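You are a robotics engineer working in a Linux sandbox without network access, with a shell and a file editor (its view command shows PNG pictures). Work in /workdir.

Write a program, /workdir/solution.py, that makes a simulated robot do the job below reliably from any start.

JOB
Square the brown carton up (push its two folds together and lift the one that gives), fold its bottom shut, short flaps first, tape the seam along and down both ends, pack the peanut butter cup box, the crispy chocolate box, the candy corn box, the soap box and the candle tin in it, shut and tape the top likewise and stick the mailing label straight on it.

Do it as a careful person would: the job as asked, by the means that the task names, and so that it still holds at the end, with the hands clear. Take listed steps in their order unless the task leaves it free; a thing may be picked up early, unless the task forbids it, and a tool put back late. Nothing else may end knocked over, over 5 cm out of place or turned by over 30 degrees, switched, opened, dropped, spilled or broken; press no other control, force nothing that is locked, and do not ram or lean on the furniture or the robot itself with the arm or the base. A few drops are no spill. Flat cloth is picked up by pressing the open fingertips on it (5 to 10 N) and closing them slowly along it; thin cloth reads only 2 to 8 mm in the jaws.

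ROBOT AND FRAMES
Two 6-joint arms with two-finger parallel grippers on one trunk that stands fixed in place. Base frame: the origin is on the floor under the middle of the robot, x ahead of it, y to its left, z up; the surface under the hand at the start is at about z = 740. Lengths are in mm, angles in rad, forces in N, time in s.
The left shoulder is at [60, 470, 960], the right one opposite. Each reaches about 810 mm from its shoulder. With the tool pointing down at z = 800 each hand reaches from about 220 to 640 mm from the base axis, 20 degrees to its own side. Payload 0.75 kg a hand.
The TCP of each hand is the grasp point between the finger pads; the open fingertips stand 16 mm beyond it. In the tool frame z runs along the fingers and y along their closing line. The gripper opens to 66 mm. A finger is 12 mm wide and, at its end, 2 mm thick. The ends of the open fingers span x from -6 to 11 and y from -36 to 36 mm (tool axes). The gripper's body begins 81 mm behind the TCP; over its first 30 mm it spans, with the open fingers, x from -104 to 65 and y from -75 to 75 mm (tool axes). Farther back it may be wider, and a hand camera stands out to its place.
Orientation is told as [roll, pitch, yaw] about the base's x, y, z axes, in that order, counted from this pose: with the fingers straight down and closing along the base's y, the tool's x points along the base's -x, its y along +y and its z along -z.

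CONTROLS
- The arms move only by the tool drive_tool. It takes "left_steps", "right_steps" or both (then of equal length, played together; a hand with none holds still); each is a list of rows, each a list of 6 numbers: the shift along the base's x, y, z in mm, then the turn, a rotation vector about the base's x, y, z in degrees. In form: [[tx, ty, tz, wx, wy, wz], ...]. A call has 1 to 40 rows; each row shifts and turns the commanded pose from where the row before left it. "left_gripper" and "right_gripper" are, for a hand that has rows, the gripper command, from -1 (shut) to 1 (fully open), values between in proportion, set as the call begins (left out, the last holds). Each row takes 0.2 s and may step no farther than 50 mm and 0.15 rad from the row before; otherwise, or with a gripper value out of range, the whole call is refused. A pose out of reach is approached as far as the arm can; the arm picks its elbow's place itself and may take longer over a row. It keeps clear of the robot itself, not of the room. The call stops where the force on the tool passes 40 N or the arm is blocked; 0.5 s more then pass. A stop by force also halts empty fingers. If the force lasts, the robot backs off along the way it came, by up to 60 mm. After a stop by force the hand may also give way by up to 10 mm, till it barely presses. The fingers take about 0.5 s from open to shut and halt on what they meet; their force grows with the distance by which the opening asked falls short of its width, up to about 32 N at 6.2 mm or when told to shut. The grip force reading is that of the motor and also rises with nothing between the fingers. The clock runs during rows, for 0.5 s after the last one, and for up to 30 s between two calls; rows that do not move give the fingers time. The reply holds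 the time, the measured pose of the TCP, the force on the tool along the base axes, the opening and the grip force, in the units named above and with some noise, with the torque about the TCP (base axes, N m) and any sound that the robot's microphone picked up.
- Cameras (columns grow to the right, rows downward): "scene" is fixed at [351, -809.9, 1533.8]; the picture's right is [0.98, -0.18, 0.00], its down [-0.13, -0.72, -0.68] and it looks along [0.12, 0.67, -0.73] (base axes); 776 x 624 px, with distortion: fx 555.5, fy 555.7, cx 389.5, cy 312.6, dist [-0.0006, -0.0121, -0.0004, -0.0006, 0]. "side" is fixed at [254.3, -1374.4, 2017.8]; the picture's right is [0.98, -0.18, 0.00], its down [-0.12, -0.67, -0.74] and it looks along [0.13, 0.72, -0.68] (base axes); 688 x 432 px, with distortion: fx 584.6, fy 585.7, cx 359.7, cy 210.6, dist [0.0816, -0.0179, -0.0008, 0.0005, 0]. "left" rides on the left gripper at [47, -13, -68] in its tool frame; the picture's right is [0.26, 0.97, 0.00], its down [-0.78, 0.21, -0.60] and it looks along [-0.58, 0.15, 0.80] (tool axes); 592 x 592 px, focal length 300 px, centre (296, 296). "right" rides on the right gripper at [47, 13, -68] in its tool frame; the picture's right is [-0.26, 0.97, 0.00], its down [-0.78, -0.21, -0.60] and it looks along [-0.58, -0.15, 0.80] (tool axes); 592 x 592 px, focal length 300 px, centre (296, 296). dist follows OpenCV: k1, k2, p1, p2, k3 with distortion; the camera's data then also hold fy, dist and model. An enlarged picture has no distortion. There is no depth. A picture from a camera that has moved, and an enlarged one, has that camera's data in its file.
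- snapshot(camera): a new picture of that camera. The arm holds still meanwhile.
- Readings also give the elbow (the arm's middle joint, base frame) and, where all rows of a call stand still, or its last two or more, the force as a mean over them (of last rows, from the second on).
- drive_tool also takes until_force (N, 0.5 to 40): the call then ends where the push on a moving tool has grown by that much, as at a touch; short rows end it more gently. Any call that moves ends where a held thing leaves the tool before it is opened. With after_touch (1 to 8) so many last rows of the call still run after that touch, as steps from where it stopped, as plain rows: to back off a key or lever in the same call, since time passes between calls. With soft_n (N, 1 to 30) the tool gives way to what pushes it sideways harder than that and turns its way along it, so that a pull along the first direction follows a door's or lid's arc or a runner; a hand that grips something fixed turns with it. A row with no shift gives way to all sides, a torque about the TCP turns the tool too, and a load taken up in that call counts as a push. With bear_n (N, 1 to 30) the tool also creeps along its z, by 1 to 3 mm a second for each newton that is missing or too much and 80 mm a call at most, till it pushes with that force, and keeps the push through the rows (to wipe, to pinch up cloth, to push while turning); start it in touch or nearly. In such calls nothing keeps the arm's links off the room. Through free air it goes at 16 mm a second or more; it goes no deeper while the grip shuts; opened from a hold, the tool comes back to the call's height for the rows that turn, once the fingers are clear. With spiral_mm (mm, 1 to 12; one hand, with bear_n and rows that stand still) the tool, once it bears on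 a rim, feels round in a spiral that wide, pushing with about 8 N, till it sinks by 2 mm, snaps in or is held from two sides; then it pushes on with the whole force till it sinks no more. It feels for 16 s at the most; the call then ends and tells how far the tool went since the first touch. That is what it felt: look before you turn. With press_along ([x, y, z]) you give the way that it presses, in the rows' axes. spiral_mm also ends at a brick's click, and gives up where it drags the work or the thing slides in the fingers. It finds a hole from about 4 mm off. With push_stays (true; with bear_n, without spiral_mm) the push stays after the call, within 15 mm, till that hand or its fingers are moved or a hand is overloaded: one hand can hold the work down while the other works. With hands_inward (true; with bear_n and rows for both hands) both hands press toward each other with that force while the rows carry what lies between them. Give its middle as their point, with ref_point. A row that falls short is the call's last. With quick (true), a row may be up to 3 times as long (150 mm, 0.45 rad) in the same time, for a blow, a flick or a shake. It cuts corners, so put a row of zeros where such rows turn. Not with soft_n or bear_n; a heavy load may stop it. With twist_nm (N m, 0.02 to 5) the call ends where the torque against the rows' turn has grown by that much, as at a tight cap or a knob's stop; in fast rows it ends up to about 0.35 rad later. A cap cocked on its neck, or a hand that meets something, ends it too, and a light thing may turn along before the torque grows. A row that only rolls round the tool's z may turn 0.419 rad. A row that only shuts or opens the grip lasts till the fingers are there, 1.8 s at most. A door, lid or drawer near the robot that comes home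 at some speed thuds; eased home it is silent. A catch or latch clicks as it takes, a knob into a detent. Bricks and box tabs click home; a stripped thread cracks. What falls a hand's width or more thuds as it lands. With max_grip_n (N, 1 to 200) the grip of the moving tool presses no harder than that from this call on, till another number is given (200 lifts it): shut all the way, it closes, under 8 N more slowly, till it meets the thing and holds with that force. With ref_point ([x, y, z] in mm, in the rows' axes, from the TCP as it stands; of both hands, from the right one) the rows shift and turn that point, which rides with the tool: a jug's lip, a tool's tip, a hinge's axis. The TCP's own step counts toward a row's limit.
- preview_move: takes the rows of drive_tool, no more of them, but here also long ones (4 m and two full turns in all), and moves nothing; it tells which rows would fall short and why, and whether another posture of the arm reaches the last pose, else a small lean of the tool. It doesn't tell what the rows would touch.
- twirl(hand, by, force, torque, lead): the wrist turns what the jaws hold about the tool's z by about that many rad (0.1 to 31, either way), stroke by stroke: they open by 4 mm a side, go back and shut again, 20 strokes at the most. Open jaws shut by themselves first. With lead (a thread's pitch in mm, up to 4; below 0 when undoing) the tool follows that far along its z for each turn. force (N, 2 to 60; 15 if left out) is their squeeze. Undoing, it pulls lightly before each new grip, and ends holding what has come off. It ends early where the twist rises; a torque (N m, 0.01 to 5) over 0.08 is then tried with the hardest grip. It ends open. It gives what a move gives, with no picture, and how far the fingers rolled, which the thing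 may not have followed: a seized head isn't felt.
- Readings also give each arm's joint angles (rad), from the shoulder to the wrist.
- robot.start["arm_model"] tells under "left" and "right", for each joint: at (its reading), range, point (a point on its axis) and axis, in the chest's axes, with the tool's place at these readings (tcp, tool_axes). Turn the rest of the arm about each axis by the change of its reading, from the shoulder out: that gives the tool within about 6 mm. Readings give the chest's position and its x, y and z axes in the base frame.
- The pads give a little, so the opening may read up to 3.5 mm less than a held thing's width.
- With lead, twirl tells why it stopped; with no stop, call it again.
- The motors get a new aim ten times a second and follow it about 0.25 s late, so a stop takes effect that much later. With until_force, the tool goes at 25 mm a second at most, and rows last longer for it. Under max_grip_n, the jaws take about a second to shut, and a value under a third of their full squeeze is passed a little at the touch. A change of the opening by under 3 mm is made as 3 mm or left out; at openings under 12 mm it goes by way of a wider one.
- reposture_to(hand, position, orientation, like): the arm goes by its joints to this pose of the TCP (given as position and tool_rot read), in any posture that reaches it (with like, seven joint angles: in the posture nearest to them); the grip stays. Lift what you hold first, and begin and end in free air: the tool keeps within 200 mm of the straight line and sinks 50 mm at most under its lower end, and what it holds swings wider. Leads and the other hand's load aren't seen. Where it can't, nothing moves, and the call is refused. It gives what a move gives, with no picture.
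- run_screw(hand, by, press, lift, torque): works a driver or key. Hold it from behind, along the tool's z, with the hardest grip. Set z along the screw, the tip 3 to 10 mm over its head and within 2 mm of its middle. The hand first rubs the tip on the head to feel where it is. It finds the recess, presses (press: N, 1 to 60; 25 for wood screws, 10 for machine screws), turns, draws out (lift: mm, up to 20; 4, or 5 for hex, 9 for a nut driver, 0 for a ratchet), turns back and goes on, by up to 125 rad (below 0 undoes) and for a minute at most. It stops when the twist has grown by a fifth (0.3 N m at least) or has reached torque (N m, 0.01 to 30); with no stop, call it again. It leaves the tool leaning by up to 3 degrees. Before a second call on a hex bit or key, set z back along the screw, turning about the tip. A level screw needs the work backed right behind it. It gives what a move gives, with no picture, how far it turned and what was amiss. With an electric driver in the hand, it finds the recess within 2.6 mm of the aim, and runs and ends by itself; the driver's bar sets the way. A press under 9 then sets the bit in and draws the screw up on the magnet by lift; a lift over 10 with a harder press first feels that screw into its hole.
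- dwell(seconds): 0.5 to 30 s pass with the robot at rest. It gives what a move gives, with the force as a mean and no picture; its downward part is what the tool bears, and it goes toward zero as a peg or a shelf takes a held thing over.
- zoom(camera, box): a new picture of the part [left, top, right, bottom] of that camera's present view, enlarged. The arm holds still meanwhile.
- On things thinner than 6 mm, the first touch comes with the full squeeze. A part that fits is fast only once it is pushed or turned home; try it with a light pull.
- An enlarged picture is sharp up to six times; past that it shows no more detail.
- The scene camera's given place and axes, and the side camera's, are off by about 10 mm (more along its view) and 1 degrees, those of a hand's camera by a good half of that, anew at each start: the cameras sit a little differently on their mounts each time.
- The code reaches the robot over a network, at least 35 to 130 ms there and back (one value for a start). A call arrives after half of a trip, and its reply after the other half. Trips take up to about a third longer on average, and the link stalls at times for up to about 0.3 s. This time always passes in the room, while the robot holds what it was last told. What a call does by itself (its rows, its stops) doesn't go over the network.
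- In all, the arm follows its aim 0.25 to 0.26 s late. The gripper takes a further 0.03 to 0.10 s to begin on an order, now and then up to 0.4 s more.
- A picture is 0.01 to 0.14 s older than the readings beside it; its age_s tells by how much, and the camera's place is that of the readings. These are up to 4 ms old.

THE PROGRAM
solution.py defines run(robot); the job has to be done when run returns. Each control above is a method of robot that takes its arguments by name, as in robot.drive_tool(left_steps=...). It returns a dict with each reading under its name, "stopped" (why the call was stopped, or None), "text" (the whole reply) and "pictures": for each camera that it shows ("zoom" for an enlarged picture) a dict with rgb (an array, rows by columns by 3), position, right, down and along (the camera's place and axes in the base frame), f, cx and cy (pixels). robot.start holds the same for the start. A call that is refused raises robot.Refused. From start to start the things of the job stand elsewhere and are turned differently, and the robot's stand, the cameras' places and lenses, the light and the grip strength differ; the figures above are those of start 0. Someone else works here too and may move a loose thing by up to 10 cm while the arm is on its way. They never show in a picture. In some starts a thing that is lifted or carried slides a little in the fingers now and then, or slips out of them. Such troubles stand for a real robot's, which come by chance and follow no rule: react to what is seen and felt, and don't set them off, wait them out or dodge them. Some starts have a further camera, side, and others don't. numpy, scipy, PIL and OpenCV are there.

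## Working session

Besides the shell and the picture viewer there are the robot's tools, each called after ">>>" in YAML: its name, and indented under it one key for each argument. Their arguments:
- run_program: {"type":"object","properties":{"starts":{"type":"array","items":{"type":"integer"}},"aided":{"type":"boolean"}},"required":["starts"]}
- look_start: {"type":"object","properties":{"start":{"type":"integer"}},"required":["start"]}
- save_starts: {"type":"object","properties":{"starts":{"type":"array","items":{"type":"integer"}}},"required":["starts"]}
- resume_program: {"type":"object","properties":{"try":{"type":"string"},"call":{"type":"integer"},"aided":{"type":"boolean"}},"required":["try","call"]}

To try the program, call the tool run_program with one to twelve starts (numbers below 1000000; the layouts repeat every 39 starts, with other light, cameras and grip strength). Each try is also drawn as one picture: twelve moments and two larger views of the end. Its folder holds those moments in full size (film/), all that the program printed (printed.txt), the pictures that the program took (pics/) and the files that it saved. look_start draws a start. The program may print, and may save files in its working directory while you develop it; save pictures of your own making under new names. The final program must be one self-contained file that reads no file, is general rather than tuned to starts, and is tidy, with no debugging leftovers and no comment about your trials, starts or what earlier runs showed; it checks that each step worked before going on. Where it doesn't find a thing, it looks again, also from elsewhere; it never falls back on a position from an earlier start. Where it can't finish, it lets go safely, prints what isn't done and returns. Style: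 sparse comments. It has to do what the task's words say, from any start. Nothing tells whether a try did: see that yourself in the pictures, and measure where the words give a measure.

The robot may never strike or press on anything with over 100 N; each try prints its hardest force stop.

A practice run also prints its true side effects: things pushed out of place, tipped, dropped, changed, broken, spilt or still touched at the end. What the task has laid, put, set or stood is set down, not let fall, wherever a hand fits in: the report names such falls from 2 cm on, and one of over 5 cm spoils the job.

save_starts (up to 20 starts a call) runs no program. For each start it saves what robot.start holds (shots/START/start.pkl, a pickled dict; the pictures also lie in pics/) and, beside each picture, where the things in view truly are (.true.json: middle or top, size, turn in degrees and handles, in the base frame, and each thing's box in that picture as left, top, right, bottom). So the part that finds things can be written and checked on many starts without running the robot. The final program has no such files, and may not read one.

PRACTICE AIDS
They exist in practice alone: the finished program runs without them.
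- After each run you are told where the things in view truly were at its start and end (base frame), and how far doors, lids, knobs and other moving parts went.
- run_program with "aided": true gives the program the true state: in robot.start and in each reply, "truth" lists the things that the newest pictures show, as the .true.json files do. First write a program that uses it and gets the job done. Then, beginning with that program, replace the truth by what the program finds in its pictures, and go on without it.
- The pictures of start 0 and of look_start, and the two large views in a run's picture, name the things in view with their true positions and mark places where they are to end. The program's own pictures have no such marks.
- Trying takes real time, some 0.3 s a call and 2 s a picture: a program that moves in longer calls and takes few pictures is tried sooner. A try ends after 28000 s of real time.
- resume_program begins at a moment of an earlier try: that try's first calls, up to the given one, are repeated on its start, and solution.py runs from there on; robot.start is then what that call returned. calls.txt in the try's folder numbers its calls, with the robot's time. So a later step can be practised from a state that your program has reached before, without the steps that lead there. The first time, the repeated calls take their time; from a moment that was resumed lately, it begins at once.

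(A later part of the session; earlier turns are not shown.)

```bash
cd /workdir && cat src/f_job.py
```

```text
# ---------------------------------------------------------------- the job

class Job(Rig):
    def __init__(self, robot):
        super().__init__(robot)
        self.bench, self.box, self.shape, self.angles = None, None, 'flat', {}
        self.slant, self.grasp, self.gun_home = 2, None, None

    # ------------------------------------------------------------ looking and moving about

    @property
    def rim(self):
        return RIM[self.shape]

    def look(self, hands=HANDS):
        return [View(self.arms[h], self.call('snapshot', camera=h)['pictures'][h]) for h in hands]

    def clear_height(self):
        shut = self.shape in RIM and min(self.angles.values(), default=0) > 40
        return max(850, HEIGHT[self.shape] + (-5 if shut else 25))

    def approach(self, poses, **options):
        self.swing({h: raised(h, pose, self.clear_height()) for h, pose in poses.items()}, **options)
        self.move(poses, speed=22)
        self.settle(poses)

    def rise(self, hands=HANDS):
        for h in hands:
            self.arms[h].trim = ZERO
        self.move({h: raised(h, self.arms[h].goal, self.clear_height()) for h in hands})

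    def withdraw(self, hand):
        free = Pose(self.arms[hand].goal.p + 12 * Z, self.arms[hand].goal.R)
        self.move({hand: [free, free.back(50)]}, speed=15)
        self.swing({hand: raised(hand, station(hand, 0), self.clear_height())})

    def inspect(self, shape=None, guess=None):
        """Both hands go to where they see the carton, and it is found anew."""
        self.shape, guess = shape or self.shape, guess or self.box
        self.rise()
        for turn in (0, 22, -18):
            self.swing(by_hand(lambda h: lookout(h, guess, HEIGHT[self.shape], turn)), left_gripper=1, right_gripper=1)
            if self.find_carton(self.look(), guess):
                return
        raise Trouble('the carton is not to be seen')

    def survey(self):
        views = []
        for h in HANDS:
            self.reposture(h, station(h, 0))
        for index in range(6):
            self.swing(by_hand(lambda h: station(h, index)), left_gripper=1, right_gripper=1)
            views += self.look()
        self.calibrate(views)
        self.find_things(views)
        self.gun_home = self.bench.gun
        self.inspect()

    def calibrate(self, views):
        for h, (offsets, mount_error) in calibration(views).items():
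            arm = self.arms[h]
            arm.q, arm.offsets, arm.mount_error = arm.q + offsets - arm.offsets, offsets, mount_error
            arm.goal = forward(h, arm.q)

    # ------------------------------------------------------------ squaring and turning

    def slide_flat(self, spot):
        flat = self.box
        self.approach(by_hand(lambda h: on_flat(h, flat, 14)))
        self.move(by_hand(lambda h: on_flat(h, flat, 0, 6)), speed=6)
        self.move(both(lambda h, s: on_flat(h, flat.toward(spot, s), 0, 6), (0.5, 1)), speed=6, turn=1.5)
        self.move(by_hand(lambda h: on_flat(h, spot, 20)), speed=10)
        self.inspect(guess=spot)

    def square_up(self, height):
        """Pushes the folds together, lifts the right one, and shears the walls past square so that they stay."""
        first, flat = self.slant, self.box.moved(0, 85 * cos(self.slant) - 85)
        shift = self.bench.shift_for_tube(flat, self.spot) * (first < 60)
        left, right = self.arms.values()

        def pose(h, angle, gap=0, above=0, force=1):
            place = flat.moved(0, -np.interp(angle, [max(first, 28), max(first, 76) + 1], [0, shift]))
            if h == 'left':
                return backing(place, angle, gap, above, force)
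            return raising(place, angle, gap, above + (height if first < 8 else -4), force)
        self.approach(by_hand(lambda h: pose(h, first, 9, 14, 0)), left_gripper=-1, right_gripper=1)
        self.move(by_hand(lambda h: pose(h, first, 6, 0, 0)), speed=4)
        self.settle(HANDS if first < 8 else (), 1.2)
        self.move(by_hand(lambda h: pose(h, first, force=0.3)), speed=3)
        if abs((left.error - right.error) @ flat.t) > 13:
            raise Trouble('a finger has slipped over its fold')
        self.move(by_hand(lambda h: pose(h, first)))
        if first < 8:
            before = (left.error - right.error) @ flat.t
            self.move(both(pose, steps(first, 22, 2)))
            if not -4.5 < (left.error - right.error) @ flat.t - before < 12:
                self.move(both(lambda h, angle: pose(h, angle, force=0.3), steps(22, first, 3)))
                raise Trouble('the fold does not give')
        self.shape = 'tube'
        self.move(both(pose, steps(max(first, 22), 90, 3)))
        self.move({'left': [pose('left', 90, *way, 0) for way in ((25, 10), (90, 90), (150, 190))]})
        self.move({'right': [pose('right', angle) for angle in steps(90, 137, 4)]})
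        self.wait(8)
        self.move({'right': [pose('right', angle, force=angle / 50 - 1.8) for angle in steps(135, 105, 6)]
                   + [pose('right', 100, 10, 50, 0)]})
        self.inspect(guess=flat.moved(0, 85 - shift))

    def tip_up(self, spot):
        """Takes the lying carton by its near short flaps and stands it on its far end."""
        box, shape = self.box, 'bottom up' if self.shape == 'tube' else 'upright'
        depth = HALF_DEPTH + (FLAP if self.shape == 'tube' else SKIN)
        style = pinch_style(spot, depth)
        self.approach(by_hand(lambda h: pinching(h, box, depth, style, out=62)))
        self.move(both(lambda h, out: pinching(h, box, depth, style, out=out), (16, 0)), speed=12, turn=4)
        self.grip(HANDS, 0, 4, max_grip_n=200)
        for arm in self.arms.values():
            arm.loads = [(-Z, TIP)]
        self.move(both(lambda h, angle: pinching(h, box.toward(spot, angle / 90), depth, style, angle, 18),
                       steps(0, 90, 6)), speed=14, turn=4)
        self.shape, self.angles = shape, {}
        for arm in self.arms.values():
            arm.loads = []
        self.move(by_hand(lambda h: pinching(h, spot, depth, style, 90, -1)), speed=4)
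        self.grip(HANDS, 66, 3)
        self.move(by_hand(lambda h: raised(h, pinching(h, spot, depth, style, 90, out=25), HEIGHT[shape] - 15)))
        self.inspect(guess=spot)

    def twist(self, spot):
        """Turns the standing carton on the table, by two of its corners."""
        box, rim = self.box, self.rim
        self.approach(by_hand(lambda h: caging(h, box, rim, 22, 10)))
        self.move(by_hand(lambda h: caging(h, box, rim)), speed=8)
        self.move(both(lambda h, share: caging(h, box.toward(spot, share), rim), steps(0, 1, 0.1)[1:]), speed=10, turn=3)
        self.move(by_hand(lambda h: caging(h, spot, rim, 25, 10)), speed=12)
        self.inspect(guess=spot)

    def tip_over(self, spot):
        """Clamps the carton that stands bottom up between the hands and lays it on a long side."""
        box = self.box
        self.approach(by_hand(lambda h: clamping(h, box, out=25)), left_gripper=0.33, right_gripper=0.33)
        self.move(both(lambda h, push: clamping(h, box, out=push[0], force=push[1]), [(3, 0), (0, 6)]), speed=6)
        for arm in self.arms.values():
            arm.loads = [(-Z, TIP)]
        self.move(both(lambda h, angle: clamping(h, box.toward(spot, angle / 90), angle, 18, force=6), steps(0, 90, 6)),
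                  speed=10, turn=4)
        self.shape = 'on its side'
        for arm in self.arms.values():
            arm.loads = []
        self.move(by_hand(lambda h: clamping(h, spot, 90, force=6)), speed=4)
        self.move(both(lambda h, out: clamping(h, spot, 90, out / 3, out), (3, 30)), speed=8)
        self.inspect(guess=spot)

    # ------------------------------------------------------------ folding

    def fold_short_flaps(self, depths):
        """A flap stays down only when it has been bent well past level for a while."""
        box, rim = self.box, self.rim
        first = by_hand(lambda h: min(self.angles['short', h], 85))

        def pose(h, share, out=0):
            return on_short_flap(h, box, rim, first[h] + (depths[h] - first[h]) * share, out)
        self.approach(by_hand(lambda h: pose(h, 0, 22)))
        self.move(both(pose, steps(0, 1, 0.05)), speed=10)
        self.wait(10)
        self.move(by_hand(lambda h: [on_short_flap(h, box, rim, depths[h] * share, 6) for share in steps(1, 0.55, 0.1)]))
        self.inspect()

    def fold_long_flaps(self):
        box, rim = self.box, self.rim
        first = by_hand(lambda h: min(self.angles['long', h], 60))
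        self.approach(by_hand(lambda h: on_long_flap(h, box, rim, first[h], 28)), left_gripper=-1, right_gripper=-1)
        self.move(both(lambda h, s: on_long_flap(h, box, rim, first[h] + (90 - first[h]) * s), steps(0, 1, 0.08)), speed=10)
        self.hold_long_flaps()

    def fold_long_flaps_over_contents(self):
        """The short flap over the treats springs back, so it is held till the near long flap lies over it."""
        box, rim, t = self.box, self.rim, 74

        def long(h, angle, **how):
            return on_long_flap(h, box, rim, angle, t=t, **how)

        def balance(angle):
            return flap_force(angle) * cos(angle)
        short, first = self.angles['short', 'left'], by_hand(lambda h: min(self.angles['long', h], 60))
        self.approach({'left': bracing(box, rim, short, 22), 'right': long('right', first['right'], out=28)},
                      left_gripper=1, right_gripper=-1)
        self.move({'left': [bracing(box, rim, angle) for angle in steps(short, 97, 8)] + [bracing(box, rim, 97, gap=1)]},
                  speed=8)
        angles = steps(first['right'], 90, 5)
        self.move({'left': [bracing(box, rim, 97, gap=1, side=balance(angle)) for angle in angles],
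                   'right': [long('right', angle) for angle in angles]}, speed=8)
        free = bracing(box, rim, 88, 4)
        self.move({'left': [free, free + 90 * box.t + 35 * Z], 'right': long('right', 90, press=4)}, speed=15)
        self.rise(['left'])
        self.approach({'left': long('left', first['left'], out=28)}, left_gripper=-1)
        angles = steps(first['left'], 90, 5)
        self.move({'left': [long('left', angle) for angle in angles],
                   'right': [long('right', 90, press=4, side=0.6 * balance(angle)) for angle in angles]}, speed=8)
        self.hold_long_flaps(t)

    def hold_long_flaps(self, t=None):
        box, rim = self.box, self.rim
        self.move(by_hand(lambda h: on_long_flap(h, box, rim, 90, press=2, t=t)))
        self.wait(10)
        self.move(both(lambda h, angle: on_long_flap(h, box, rim, angle, 6, t=t), steps(90, 40, 10)))
        self.inspect()

    # ------------------------------------------------------------ taping

    def take_gun(self):
        right, plain = self.arms['right'], Grasp(0)
        self.swing({'right': plain.lying(self.bench.gun, 150)})
        for above in (150, 60):
            self.move({'right': plain.lying(self.bench.gun, above)})
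            self.settle(['right'])
            if not self.find_gun(self.look(['right'])):
                raise Trouble('the tape gun is not to be seen')
        gun = self.bench.gun
        self.move({'right': plain.lying(gun, 40)}, speed=12)
        self.move({'right': plain.lying(gun)}, speed=7)
        self.settle(['right'])
        self.grip(['right'], 0, 5, max_grip_n=200)
        if not 17 < right.opening < 26:
            raise Trouble('the handle of the tape gun is not in the hand')
        self.grasp = Grasp(4)
        right.loads = self.grasp.loads
        self.move({'right': [plain.lying(gun, above) for above in (25, 60, 100, 150)]}, speed=10)

    def return_gun(self):
        right, grasp, home = self.arms['right'], self.grasp, self.gun_home
        self.swing({'right': grasp.lying(home, 170)}, 4, 40)
        self.move({'right': [grasp.lying(home, above) for above in (110, 70, 35)]}, speed=15)
        self.settle(['right'])
        self.move({'right': grasp.lying(home)}, speed=5)
        right.loads, right.point, self.grasp, self.bench.gun = [], TIP, None, home
        self.move({'right': right.goal})
        self.grip(['right'], 66, 4)
        self.move({'right': [grasp.lying(home, above) for above in (30, 70, 120)]}, speed=15)

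    def roll(self, points, force=ZERO, steer=None):
        """Rolls the gun through the points, and then corrects its course along the axes given."""
        self.move({'right': [self.grasp.rolling(self.box, *point, force) for point in points]}, speed=5, turn=1.6)
        self.correct('right', self.box.n if steer is None else steer, 0.5)

    def roll_along_wall(self, points, side):
        t, z, lean = points[0]
        self.roll([(t + 3 * side, z, lean)], steer=[self.box.n, Z])
        for point in points:
            self.roll([point], -5.3 * side * Y, [self.box.n, Z] if side < 0 else None)

    def face_wall(self, point):
        self.move({'right': self.grasp.rolling(self.box, *point)}, speed=10, turn=3)
        self.settle(['right'], 3)

    def run_tape(self):
        box, rim, right = self.box, self.rim, self.arms['right']
        top = rim + SKIN
        first_end, seam, second_end = tape_track(top)
        z = seam[0][1]
        self.swing({'right': self.grasp.rolling(box, -175, max(top - 30, 875), 0),
                    'left': watching('left', box.at(0, -130, top), box.yaw + 75, 290, top + 190)}, 4, 40)
        self.find_grasp(self.look())
        right.point, right.loads = self.grasp.roller, self.grasp.loads
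        self.approach({'left': straddling(box, rim, 56)})
        self.move({'left': straddling(box, rim, 0, 8)}, speed=7)

        self.face_wall((-148, *first_end[0][1:]))
        self.roll_along_wall(first_end, -1)
        self.roll([(-139, top - 6, -18), (-139, z + 10, -10), (-114, z + 9, -4)], steer=[box.n, box.t])
        right.trim = right.trim * (1, 1, 0)
        for point in seam[:3]:
            self.roll([point], -7 * Z)
        self.withdraw('left')
        for point in seam[3:]:
            self.roll([point], -7 * Z)
        cells = self.heard.count('rip')
        self.roll([(116, z + 8, 42), (148, z + 8, 42)])
        self.face_wall((146, *second_end[0][1:]))

        self.approach({'left': steadying(box, rim, 14)})
        self.move({'left': steadying(box, rim, 0, 8)}, speed=6)
        self.roll_along_wall(second_end[:1], 1)
        t, z, lean = second_end[0]
        self.roll([(t + 4, z, lean)])
        self.roll_along_wall(second_end[1:], 1)
        z = second_end[-1][1]
        for force in (6, 7):
            if self.heard.count('rip') < cells + 3:
                z -= 4
                self.roll([(t, z, lean)], -force * Y)
        self.roll([(t, z, 37)], -5 * Y)
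        self.move({'right': self.grasp.rolling(box, t + 12, z + 18, 35)}, speed=6)
        self.withdraw('left')
        self.move({'right': [self.grasp.rolling(box, *point) for point in
                             [(t + 20, top + 30, 25), (0, top + 40, 20), (-110, top + 40, 10)]]}, speed=20, turn=4)

    def tape(self):
        self.take_gun()
        self.run_tape()
        self.return_gun()
        self.inspect()

    # ------------------------------------------------------------ packing

    def locate(self, treat):
        for turn in (0, 35, -35):
            place = self.bench.treats[treat]
            heading = bearing(SHOULDER['left'] - place.at()) + turn
            self.swing({'left': watching('left', place.at(z=760), heading, 110, 1020)}, left_gripper=1)
            if self.find_treat(treat, self.look(['left'])):
                return
        raise Trouble(f'the {treat.name} is not to be seen')

    def pick(self, treat, lean):
        """Comes down on the treat, looking once more from just above it."""
        for _ in range(4):
            place = self.bench.treats[treat]
            inward = bearing(SHOULDER['left'] - place.at())
            yaw = inward if treat.length == treat.width else inward + wrap(place.yaw - inward, 180)
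            if lean == treat.lean:
                yaw = 120 + wrap(yaw - 120, 180)
            pose = holding(treat, place.at(z=self.bench.level(place)), rot(Z, yaw), lean)
            if norm((self.arms['left'].goal.p - pose.p)[:2]) > 20:
                self.swing({'left': raised('left', pose, 860)})
            self.move({'left': pose + 42 * Z})
            self.settle(['left'])
            if not self.find_treat(treat, self.look(['left'])):
                raise Trouble(f'the {treat.name} is gone')
            if self.bench.treats[treat].near(place, 3, 360 if treat.length == treat.width else 5):
                break
        self.move({'left': pose}, speed=8)
        self.grip(['left'], 0, 3, max_grip_n=18)
        if abs(self.arms['left'].opening - treat.width) > 6:
            raise Trouble(f'the {treat.name} is not in the hand')
        self.move({'left': pose + 55 * Z}, speed=12)

    def bring_nearer(self, treat, lean):
        spot = self.bench.spot_for_treat(treat, self.box)
        self.pick(treat, lean)
        pose = holding(treat, spot.at(z=self.bench.level(spot)), spot.R, lean)
        self.move({'left': [pose + 55 * Z, pose + 12 * Z]}, speed=18)
        self.settle(['left'])
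        self.move({'left': pose + -Z}, speed=4)
        self.grip(['left'], 66, 3)
        self.move({'left': pose + 70 * Z})
        self.bench.treats[treat] = spot

    def pack(self, treat):
        self.locate(treat)
        place = self.bench.treats[treat]
        inward = bearing(SHOULDER['left'] - place.at())
        R = rot(Z, inward if treat.length == treat.width else inward + wrap(place.yaw - inward, 180))
        lean = easiest(lambda lean: strain('left', holding(treat, place.at(z=BOARD), R, lean)) - 8, range(0, 50, 4))
        if lean:
            self.bring_nearer(treat, lean + 4)
        self.pick(treat, treat.lean)
        box, floor, entry = self.box, TABLE + 7.5 + treat.base, 42 + treat.offset
        self.move({'left': raised('left', self.arms['left'].goal, 975)})
        self.swing({'left': stowing(treat, box, entry, 942)})
        self.settle(['left'])
        self.move({'left': stowing(treat, box, entry if treat.offset else treat.t, floor + 40)}, speed=20)
        self.move({'left': stowing(treat, box, treat.t - 8, floor + 8)}, speed=10)
        self.settle(['left'])
        self.move({'left': stowing(treat, box, treat.t, floor - 1)}, speed=4)
        self.grip(['left'], treat.width + 9, 3)
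        del self.bench.treats[treat]
        self.move({'left': stowing(treat, box, treat.t, floor + 25)}, speed=8)
        self.move({'left': [stowing(treat, box, entry if treat.offset else treat.t, floor + 60),
                            stowing(treat, box, entry, 938)]})
        self.inspect()

    # ------------------------------------------------------------ labelling

    def label(self):
        top = self.rim + SKIN
        for turn in (0, 30, -30):
            label = self.bench.label
            self.swing({'right': watching('right', label.at(z=LABEL_Z), label.yaw + 180 + turn, 110, 1040)})
            if self.find_label(self.look(['right'])):
                break
        else:
            raise Trouble('the label is not to be seen')
        label, spot = self.bench.label, self.box.moved(-40, 0, 90)
        self.approach({'right': holding_label(label, LABEL_Z, 35)}, right_gripper=0.55)
        self.move({'right': holding_label(label, LABEL_Z, 0, -2)}, speed=8)
        self.settle(['right'], 1.5)
        self.grip(['right'], 0, 4, max_grip_n=200)
        self.move({'right': [holding_label(label, LABEL_Z, *way) for way in ((-5, 20), (-14, 55), (-14, 115))]}, speed=10)
        self.swing({'right': holding_label(spot, top, -24, 95), 'left': patting(spot, top, 90, 110)})
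        self.move({'right': holding_label(spot, top, -24, 66)})
        self.settle(['right'], 1.5)
        aim_at = self.find_label_in_hand(self.look(), spot)
        self.move({'right': holding_label(aim_at, top, -24, 66)})
        self.settle(['right'], 1.5)
        self.move({'right': [holding_label(aim_at, top, *way) for way in ((-24, 55), (-12, 35), (-4, 18), (0, 2))]}, speed=5)
        self.move({'left': patting(spot, top, 38, 15)}, left_gripper=0.3)
        self.pat(spot, 38)
        self.pat(spot, 0)
        self.grip(['right'], 16)
        self.move({'right': [holding_label(aim_at, top, 30), holding_label(aim_at, top, 60, 10)]}, speed=6)
        self.move({'right': holding_label(aim_at, top, 110, 90)})
        self.pat(spot, -38)
        self.inspect()

    def pat(self, spot, along):
        top = self.rim + SKIN
        self.move({'left': [raised('left', self.arms['left'].goal, top + 20), patting(spot, top, along, 20)]}, speed=12)
        self.move({'left': patting(spot, top, along, 0, 6)}, speed=7)

    # ------------------------------------------------------------ the steps

    def step_square(self):
        self.spot = self.bench.spot_for_bottom()
        for _ in range(2):
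            spot = self.bench.spot_for_flat(self.box, self.spot)
            if not spot.near(self.box, 5, 2):
                self.slide_flat(spot)
        for height in (0, -1.5, 1.5, -3):
            try:
                self.square_up(height)
            except Trouble as trouble:
                print(trouble)
                self.inspect()
            if self.slant > 80:
                return
        raise Trouble('the carton is not square')

    def step_stand(self):
        self.tip_up(self.spot)

    def step_bottom_short(self):
        self.fold_short_flaps({'left': 150, 'right': 150})

    def step_bottom_long(self):
        self.fold_long_flaps()

    def step_twist(self):
        self.twist(self.bench.spot_for_taping(self.box, self.rim))

    def step_turn_over(self):
        self.twist(self.spot)
        self.spot = self.bench.spot_for_packing()
        self.tip_over(self.bench.spot_for_lying(self.spot))

    def step_pack(self):
        for treat in TREATS:
            self.pack(treat)

    def step_top_short(self):
        self.fold_short_flaps({'left': 100, 'right': 150})

    STEPS = ['survey', 'step_square', 'step_stand', 'step_bottom_short', 'step_bottom_long', 'step_twist', 'tape',
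             'step_turn_over', 'step_stand', 'step_pack', 'step_top_short', 'fold_long_flaps_over_contents',
             'step_twist', 'tape', 'label']
```

```bash
cd /workdir && cat dev/h.py dev/vw.py dev/tsurvey.py dev/rec.py dev/truth.py build.py exp/full.py; ls runs | tail -40
```

```text
import sys,os,pickle,time
from sol import *
import sol
np.set_printoptions(precision=1, suppress=True, linewidth=220)
LOG=open('log.txt','a')
def log(*a): print(*a,file=LOG,flush=True)
Base=getattr(sol,'Job',Rig)
class Dev(Base):
    watch=['C']; verbose=False
    def __init__(s,robot,run=None,call=0,old=False):
        os.makedirs('st',exist_ok=True); s.count=call; s.truth=None; s.time=0
        if run and not old:
            d=pickle.load(open(f'/workdir/runs/{run}/st/{call}','rb')); s.__dict__.update(d); s.robot=robot
        elif run:
            n,cal,raw,cmd,mem=pickle.load(open(f'/workdir/runs/{run}/st/{call}','rb')); Rig.__init__(s,robot); s.cams=mem['cams']; s.old=mem
            for h,a in s.arms.items(): a.offsets,a.mount_error=cal[h][:6],cal[h][6:]; a.restart()
        else:
            Base.__init__(s,robot)
            s.cams={c:{**{k:v for k,v in p.items() if k!='rgb'},'shape':p['rgb'].shape} for c,p in robot.start['pictures'].items()}
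        s.reply=robot.start
    def save(s): pickle.dump({k:v for k,v in s.__dict__.items() if k not in('robot','reply','views')},open(f'st/{s.count}','wb'))
    def keep(s):
        if s.count and not os.path.exists(f'st/{s.count}'): s.save()
    def drive(s,paths,**k):
        s.keep(); before={h:s.arms[h].angles for h in paths}; Base.drive(s,paths,**k)
        with open('rec.pkl','ab') as f:
            for h in paths:
                a=s.arms[h]; pickle.dump(dict(n=s.count,h=h,q0=before[h],q=a.angles,qc=inverse(h,a.sent,a.angles),lead=a.lead,F=a.goal.F,point=a.point,loads=a.loads,off=a.offsets,opening=a.opening),f)
    def reposture(s,*a,**k): s.keep(); return Base.reposture(s,*a,**k)
    def call(s,control,**k):
        if control in('snapshot','dwell'): s.keep()
        r=Base.call(s,control,**k); s.count+=1
        if 'time' in r and control!='snapshot': s.reply=r; s.time=r['time']
        if r.get('truth'): s.truth=r['truth']
        if r.get('stopped'): log('STOP',s.count,r['stopped'][:110])
        if r.get('heard') and s.verbose: log('  heard',s.count,r['heard'])
        return r
    def status(s,tag='',hands=HANDS):
        t=f'[{s.count}] {tag} t={s.time}'
        for h in hands:
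            a=s.arms[h]; t+=f' | {h[0]} {a.tip} e{-a.error} r{np.degrees(norm(to_rotvec(a.goal.R@a.pose.R.T))):.1f} F{np.array(s.reply.get(h+"_force",0))} o{a.opening}'
        log(t)
    def peek(s,tag='',cam='scene',at=(430,0,830),r=330,show=True):
        c=s.cams[cam]; P=(vec(*at)-c['position'])@np.column_stack([c['right'],c['down'],c['along']]); u=P[:2]/P[2]*c['f']+(c['cx'],c['cy']); k=r*c['f']/norm(P); H,W=c['shape'][:2]
        box=[int(max(0,u[0]-k)),int(max(0,u[1]-k*.8)),int(min(W,u[0]+k)),int(min(H,u[1]+k*.8))]
        if not os.path.exists(f'st/{s.count}'): s.save()
        r=s.robot.zoom(camera=cam,box=box); s.count+=1
        cv2.imwrite(f'p{s.count:03d}_{tag}.png',r['pictures']['zoom']['rgb'][:,:,::-1]); s.truth=r.get('truth')
        if show and s.truth: s.show()
    def show(s):
        o=[]
        for t in s.truth:
            n=t['name'].replace('brown carton','C').replace(' flap','').replace('bottom','B').replace('top','T')
            if 'now' in t: o.append(f"{n[2:]}={t['now']:.0f}")
            elif n in s.watch: o.append(f"{n} {t['centre']} y{t['yaw']} t{t['tilt']}")
        log('     ',', '.join(sorted(o)))
    def tr(s,cam='scene'): s.call('snapshot',camera=cam); s.truth and s.show()
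    def thing(s,name): return next((t for t in s.truth or () if t['name']==name),None)
    def hp(s,h,tag=''):
        r=s.call('snapshot',camera=h); cv2.imwrite(f'p{s.count:03d}_{h[0]}{tag}.png',r['pictures'][h]['rgb'][:,:,::-1])
        a=s.arms[h]; pickle.dump((h,r['pictures'][h],a.angles,a.offsets,a.mount_error,r.get('truth')),open(f'view{s.count}.pkl','wb'))
from truth import *
def pack_view(v):
    d=dict(v.__dict__); d['rgb']=cv2.imencode('.png',v.rgb)[1]; return d
class Aided(Dev):
    """perception from the truth; records the views"""
    after=True
    def look(s,hands=HANDS):
        out=[]; s.seen={}
        for h in hands:
            s.truth=None; v=Base.look(s,[h])[0]; v.truth=s.truth; v.n=s.count; s.seen.update(names(s.truth)); out.append(v)
        return out
    def complete(s,f):
        for cam in ('scene','side','left','right'):
            r=f(s.seen)
            if r: return r
            if cam in s.cams: s.truth=None; s.call('snapshot',camera=cam); s.seen.update(names(s.truth))
        return f(s.seen)
    def record(s,kind,views,**k):
        os.makedirs('vw',exist_ok=True)
        pickle.dump(dict(kind=kind,views=[pack_view(v) for v in views],truth=s.seen,shape=s.shape,box=s.box,angles=dict(s.angles),bench=s.bench,grasp=s.grasp,
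            arms={h:(a.pose,a.opening) for h,a in s.arms.items()},**k),open(f'vw/{s.count:03d}_{kind}.pkl','wb'))
    def find_things(s,views):
        for v in views: v.adjust(s.arms[v.hand].offsets,s.arms[v.hand].mount_error); s.seen.update(names(v.truth))
        T=s.seen; lab=true_label(T); tr={t:true_treat(T,t) for t in TREATS}; tb=T['treat board']; ob=T['tool board']
        s.record('things',views)
        s.bench=Bench(lab.moved(-199,469),[(Place(*ob['centre'][:2],ob['yaw']+90),TOOL_BOARD),(Place(*tb['centre'][:2],tb['yaw']+90),TREAT_BOARD)],true_gun(T),lab,tr)
        s.box=true_box(T,'flat',None)[0]; log('things',s.box,tb,ob,s.bench.gun,lab)
    def find_carton(s,views,guess):
        r=s.complete(lambda T:true_box(T,s.shape,guess)); s.record('carton',views,guess=guess)
        if not r: log('no truth',sorted(s.seen)); return False
        s.box=r[0]; s.angles={k:v for k,v in r[1].items() if k[0]!='wall'}
        w=s.seen.get(C+' left wall',{}); f=s.seen.get(C,{}); s.slant=w.get('now',s.slant)
        log(f'[{s.count}] t={s.time} {s.shape} {s.box} d{guess.local(s.box.c)[:2]} {s.box.yaw-guess.yaw:.1f} wall {w.get("now")} z {w.get("centre",[0]*3)[2]} tilt {f.get("tilt")}',' '.join(f'{k[0][0]}{k[1][0].upper()}={v:.0f}' for k,v in s.angles.items()))
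        if s.shape not in('flat','tube') and abs(w.get('now',90)-90)>15: raise Trouble('not square')
        return True
    def find_gun(s,views):
        g=s.complete(true_gun); s.record('gun',views); s.moved('gun',s.bench.gun,g); s.bench.gun=g; return True
    def find_label(s,views):
        g=s.complete(true_label); s.record('label',views); s.moved('label',s.bench.label,g); s.bench.label=g; return True
    def find_treat(s,treat,views):
        g=s.complete(lambda T:true_treat(T,treat)); s.record('treat',views,treat=treat.name); old=s.bench.treats[treat]; s.bench.treats[treat]=g; s.moved(treat.name,old,g); return True
    def moved(s,name,old,new):
        if not old.near(new,4,4): log('  MOVED',s.count,name,old,new)
    def find_grasp(s,views):
        g=s.complete(lambda T:T.get('black tape gun')); s.record('grasp',views); P=s.arms['right'].pose
        c=(vec(*g['centre'])-P.p)@P.R; h=(vec(*g['handles'][0])-P.p)@P.R
        def res(x):
            G=Grasp(x[0],vec(x[1],0,x[2])); return np.r_[G.roller+G.R@vec(-141,50,0)-c,G.roller+G.R@vec(-235,33,0)-h,x[1:]*0.05]
        x=least_squares(res,[8,0,0]).x; s.grasp=Grasp(x[0],vec(x[1],0,x[2])); log('  grasp',x,res(x),s.arms['right'].opening)
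    def find_label_in_hand(s,views,spot):
        g=s.complete(lambda T:T.get('mailing label')); s.record('inhand',views,spot=spot); d=spot.local(vec(*g['centre'])); log('  label in hand',d,g['yaw'],g['tilt'],spot)
        return spot.moved(0,-d[1])
    def steps(s,first=0,last=99):
        for i,st in enumerate(s.STEPS):
            if first<=i<=last:
                s.save(); log(f'--- {i} {st} call {s.count} t={s.time}'); s.heard=''
                try: getattr(s,st)()
                except (Trouble,s.robot.Refused) as e: log('TROUBLE',e); s.status(); s.peek('trouble'); return
                if s.after: s.peek(st,show=False)
                if s.heard: log('  heard',s.heard[:600])
        s.wait(.5); s.save()
    def gun_state(b,tag=''):
        A=b.arms['right']; box=b.box
        G=box.R.T@A.pose.R@b.grasp.R; b.call('snapshot',camera='scene'); g=b.thing('black tape gun'); T=names(b.truth)
        if not g: return log(' ',tag,b.count,box.local(A.tip),'gun unseen')
        c=box.local(vec(*g['centre'])); h=box.local(vec(*g['handles'][0])); d=(h-c)[1:]; lean=np.degrees(np.arctan2(d[0],d[1])-np.arctan2(17,94))
        M=rot(X,-lean)@np.column_stack([-Z,-Y,-X]); roller=c-M@vec(-141,50,0)
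        w=T.get(C+' left wall'); 
        log(' ',tag,b.count,box.local(A.tip),'lean %.1f'%np.degrees(np.arctan2(-G[1,0],-G[2,0])),'true',roller,'%.1f'%lean,'wall',w and box.local(vec(*w['centre'])),A.opening)
import sys,pickle,glob; sys.path.insert(0,'/workdir/dev')
from sol import *
import sol
from truth import *
np.set_printoptions(precision=1, suppress=True, linewidth=220)
class U(pickle.Unpickler):
    def find_class(s,m,n):
        return getattr(sol,n) if m in('sol','h','__main__') or m.startswith('solution') else super().find_class(m,n)
import os,time
def load(f):
    d=U(open(f,'rb')).load(); V=[]
    for u in d['views']:
        v=View.__new__(View); v.__dict__.update(u); v.rgb=cv2.imdecode(u['rgb'],1); V.append(v)
        if not isinstance(v.middle,complex): v.middle=complex(*v.middle); v.eye=Pose(v.C,v.R)
    d['views']=V; d['file']=f; return d
def pt(p,k): return tuple(np.int32(np.clip(((vec(p.real,p.imag)+.5)*k-.5)*16,-3e5,3e5)))
def grid(ims,cols,f='/workdir/v/a.png'):
    ims=ims+[ims[0]*0]*(-len(ims)%cols); cv2.imwrite(f,np.vstack([np.hstack(ims[i:i+cols]) for i in range(0,len(ims),cols)])[:,:,::-1])
def overlay(v,items,k=1,col=(0,255,0)):
    img=cv2.resize(v.rgb,None,fx=k,fy=k,interpolation=cv2.INTER_CUBIC if k>1 else cv2.INTER_AREA)
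    for m,pl in items:
        E=m.seen_edges(pl.local(v.eye.p)); a=pl.world(E[:,0]); d=(E[:,1]-E[:,0]); d=d/norm(d,axis=1)[:,None]; b=pl.world(E[:,0]+3*d)
        ok=((a-v.eye.p)@v.eye.R)[:,2]>20
        for p,q in zip(v.project(a[ok]),v.project(b[ok])):
            if abs(p)<2000: cv2.line(img,pt(p,k),pt(q,k),col,1,cv2.LINE_AA,4)
    return img
def rigid(A,B):
    """Place-like transform taking A (n,2) to B"""
    a,b=A@(1,1j),B@(1,1j); r=((b-b.mean())*(a-a.mean()).conj()).sum(); r/=abs(r); t=b.mean()-r*a.mean()
    return Place(t.real,t.imag,np.degrees(np.angle(r)))
def carry(F,p): return Place(*F.world(p.c)[:2],p.yaw+F.yaw)
SURVEY={'082':'067','093':'067','097':'067','098':'067'}
def rundir(f):
    run=f.split('/')[-3]; return '/workdir/runs/'+SURVEY.get(run[:3],run[:3])+run[3:]
def setup(f):
    """(calibrations, fingers, wood, frame) of the run, as written by dev/tsurvey.py"""
    e,fi,w,F=pickle.load(open(rundir(f)+'/setup.pkl','rb')); return {h:Calibration(h,e[h]) for h in HANDS},fi,w,Place(*F)
def ready(f):
    d=load(f); true,fi,w,F=setup(f); d['F']=F; d['true']=true
    for v in d['views']: v.adjust(true[v.hand]); v.prepare(fi[v.hand],w[v.hand])
    return d
"""offline survey: calibration + things; writes setup.pkl"""
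from vw import *
for r in sys.argv[1:]:
    f=sorted(glob.glob(f'/workdir/runs/{r}/vw/*_things.pkl'))[0]; d=load(f); V=d['views']; T=d['truth']; t0=time.time()
    own={h:[v for v in V if v.hand==h] for h in HANDS}; fi={h:fingers_in(own[h]) for h in HANDS}
    for v in V: v.adjust(Calibration(v.hand))
    true=calibrated(V,fi,by_hand(Calibration)); t1=time.time(); w={h:wood_in(own[h],fi[h]) for h in HANDS}
    for v in V: v.prepare(fi[v.hand],w[v.hand])
    try: th=things_in(V)
    except Trouble as e: print(r,e); continue
    t2=time.time(); sup1=[support([v for v in V],m,p) for m,p in th.values()]
    true=calibrated(V,fi,true,[th[k] for k in th if 'edge' not in k]); t3=time.time()
    P={k:search(V,m,p,8,2*bool(m.blocks),1) for k,(m,p) in th.items()}
    bp=lambda n:Place(*T[n]['centre'][:2],T[n]['yaw']+90)
    Q={'carton':true_box(T,'flat',None)[0],**{t.name:true_treat(T,t) for t in TREATS},'treat board':bp('treat board'),'tape gun':true_gun(T),'label':true_label(T),'tool board':bp('tool board')}
    F=rigid(np.array([q.c[:2] for k,q in Q.items() if k!='tape gun']),np.array([P[k].c[:2] for k in Q if k!='tape gun']))
    err=np.array([np.r_[(P[k].c-carry(F,q).c)[:2],wrap(P[k].yaw-carry(F,q).yaw,180)*(k!='candle tin')] for k,q in Q.items()])
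    e=P["table's edge"]; lab=P['label'].moved(-199,469)
    print(r,F,f'maxerr {abs(err[:,:2]).max():.1f} ({list(Q)[abs(err[:,:2]).max(1).argmax()]}) yaw {abs(err[:,2]).max():.1f} edge {e} flat{err[0]} gun{err[7]} sup',' '.join(f'{100*s:.0f}' for s in sup1),f'| {t1-t0:.0f} {t2-t1:.0f} {t3-t2:.0f}s',flush=True)
    pickle.dump(({h:true[h].errors for h in HANDS},fi,w,F.values),open(f'/workdir/runs/{r}/setup.pkl','wb'))
import sys,pickle; sys.path.insert(0,'/workdir/dev')
from sol import *
np.set_printoptions(precision=1, suppress=True, linewidth=220)
def load(run):
    f=open(f'/workdir/runs/{run}/rec.pkl','rb'); R=[]
    while True:
        try: R.append(pickle.load(f))
        except EOFError: return R
if __name__=='__main__':
    lo,hi=map(int,sys.argv[2:4])
    for r in load(sys.argv[1]):
        if lo<=r['n']<=hi:
            h=r['h']; q=r['q']; P=forward(h,q+r['off'])
            print(r['n'],h[0],'tip',P.at(r['point']),'q',q.round(2).tolist(),'q-qc',(q-r['qc'])*1000,'F',r['F'],'o',r['opening'],'w%.0f'%stretch(h,P))
"""true state from truth lists"""
from sol import *
def names(truth): return {t['name']:t for t in truth or ()}
C='brown carton'
def walls(T):
    W={k:vec(*T[n]['centre']) for k,n in(('front',C),('back',C+' back wall'),('left',C+' left wall'),('right',C+' right wall')) if n in T}
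    return W
def true_box(T,shape,guess):
    """place, angles; None if the truth is not complete"""
    W=walls(T)
    if shape=='flat':
        if C not in T: return None
        return Place(*T[C]['centre'][:2],T[C]['yaw']+90).moved(0,-85),{}
    if not('left' in W and 'right' in W): return None
    c=(W['left']+W['right'])/2; t=W['left']-W['right']; yaw=guess.yaw+wrap(bearing(t)-90-guess.yaw,180)
    box=Place(c[0],c[1],yaw); A={}
    if shape in RIM:
        end='bottom' if shape=='bottom up' else 'top'
        for side,kind in(('left','short'),('right','short'),('front','long'),('back','long')):
            f=T.get(f'{C} {side} {end} flap')
            if f is None: return None
            p=box.local(vec(*f['pivot'])); A[kind,'left' if p[1 if kind=='short' else 0]>0 else 'right']=f['now']
    else:
        if C+' left wall' in T: A['wall','left']=T[C+' left wall']['now']
    return box,A
def true_gun(T):
    g=T.get('black tape gun')
    return g and Place(*g['centre'][:2],g['yaw']).moved(141,-50)
def true_label(T):
    g=T.get('mailing label')
    return g and Place(*g['centre'][:2],g['yaw']+90)
def true_treat(T,t):
    g=T.get(t.name)
    return g and Place(*g['centre'][:2],g['yaw'])
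"""build.py final | build.py <experiment file>"""
import sys,glob,shutil
src=''.join(open(f).read() for f in sorted(glob.glob('/workdir/src/*.py')))
open('/workdir/dev/sol.py','w').write(src)
if len(sys.argv)>1:
    if sys.argv[1]=='final': open('/workdir/solution.py','w').write(src)
    else: open('/workdir/solution.py','w').write("import sys; sys.path.insert(0,'/workdir/dev')\nfrom h import *\n"+open(sys.argv[1]).read())
import builtins; sol.print=lambda *a: log('  PRINT',*a)
def run(robot):
    b=Aided(robot); b.steps()
075_start16
076_start16
077_start16
078_start16
079_start16
080_start16
081_start16
082_start16
083_start16
084_start16
085_start16
086_start16
087_start16
088_start16
089_start16
090_start16
091_start16
092_start16
093_start16
094_start16
095_start16
096_start16
097_start16
098_start16
099_start10
099_start22
099_start35
099_start5
100_start0
100_start13
100_start18
100_start20
100_start3
100_start40
100_start43
100_start46
100_start48
100_start53
100_start6
100_start8
```

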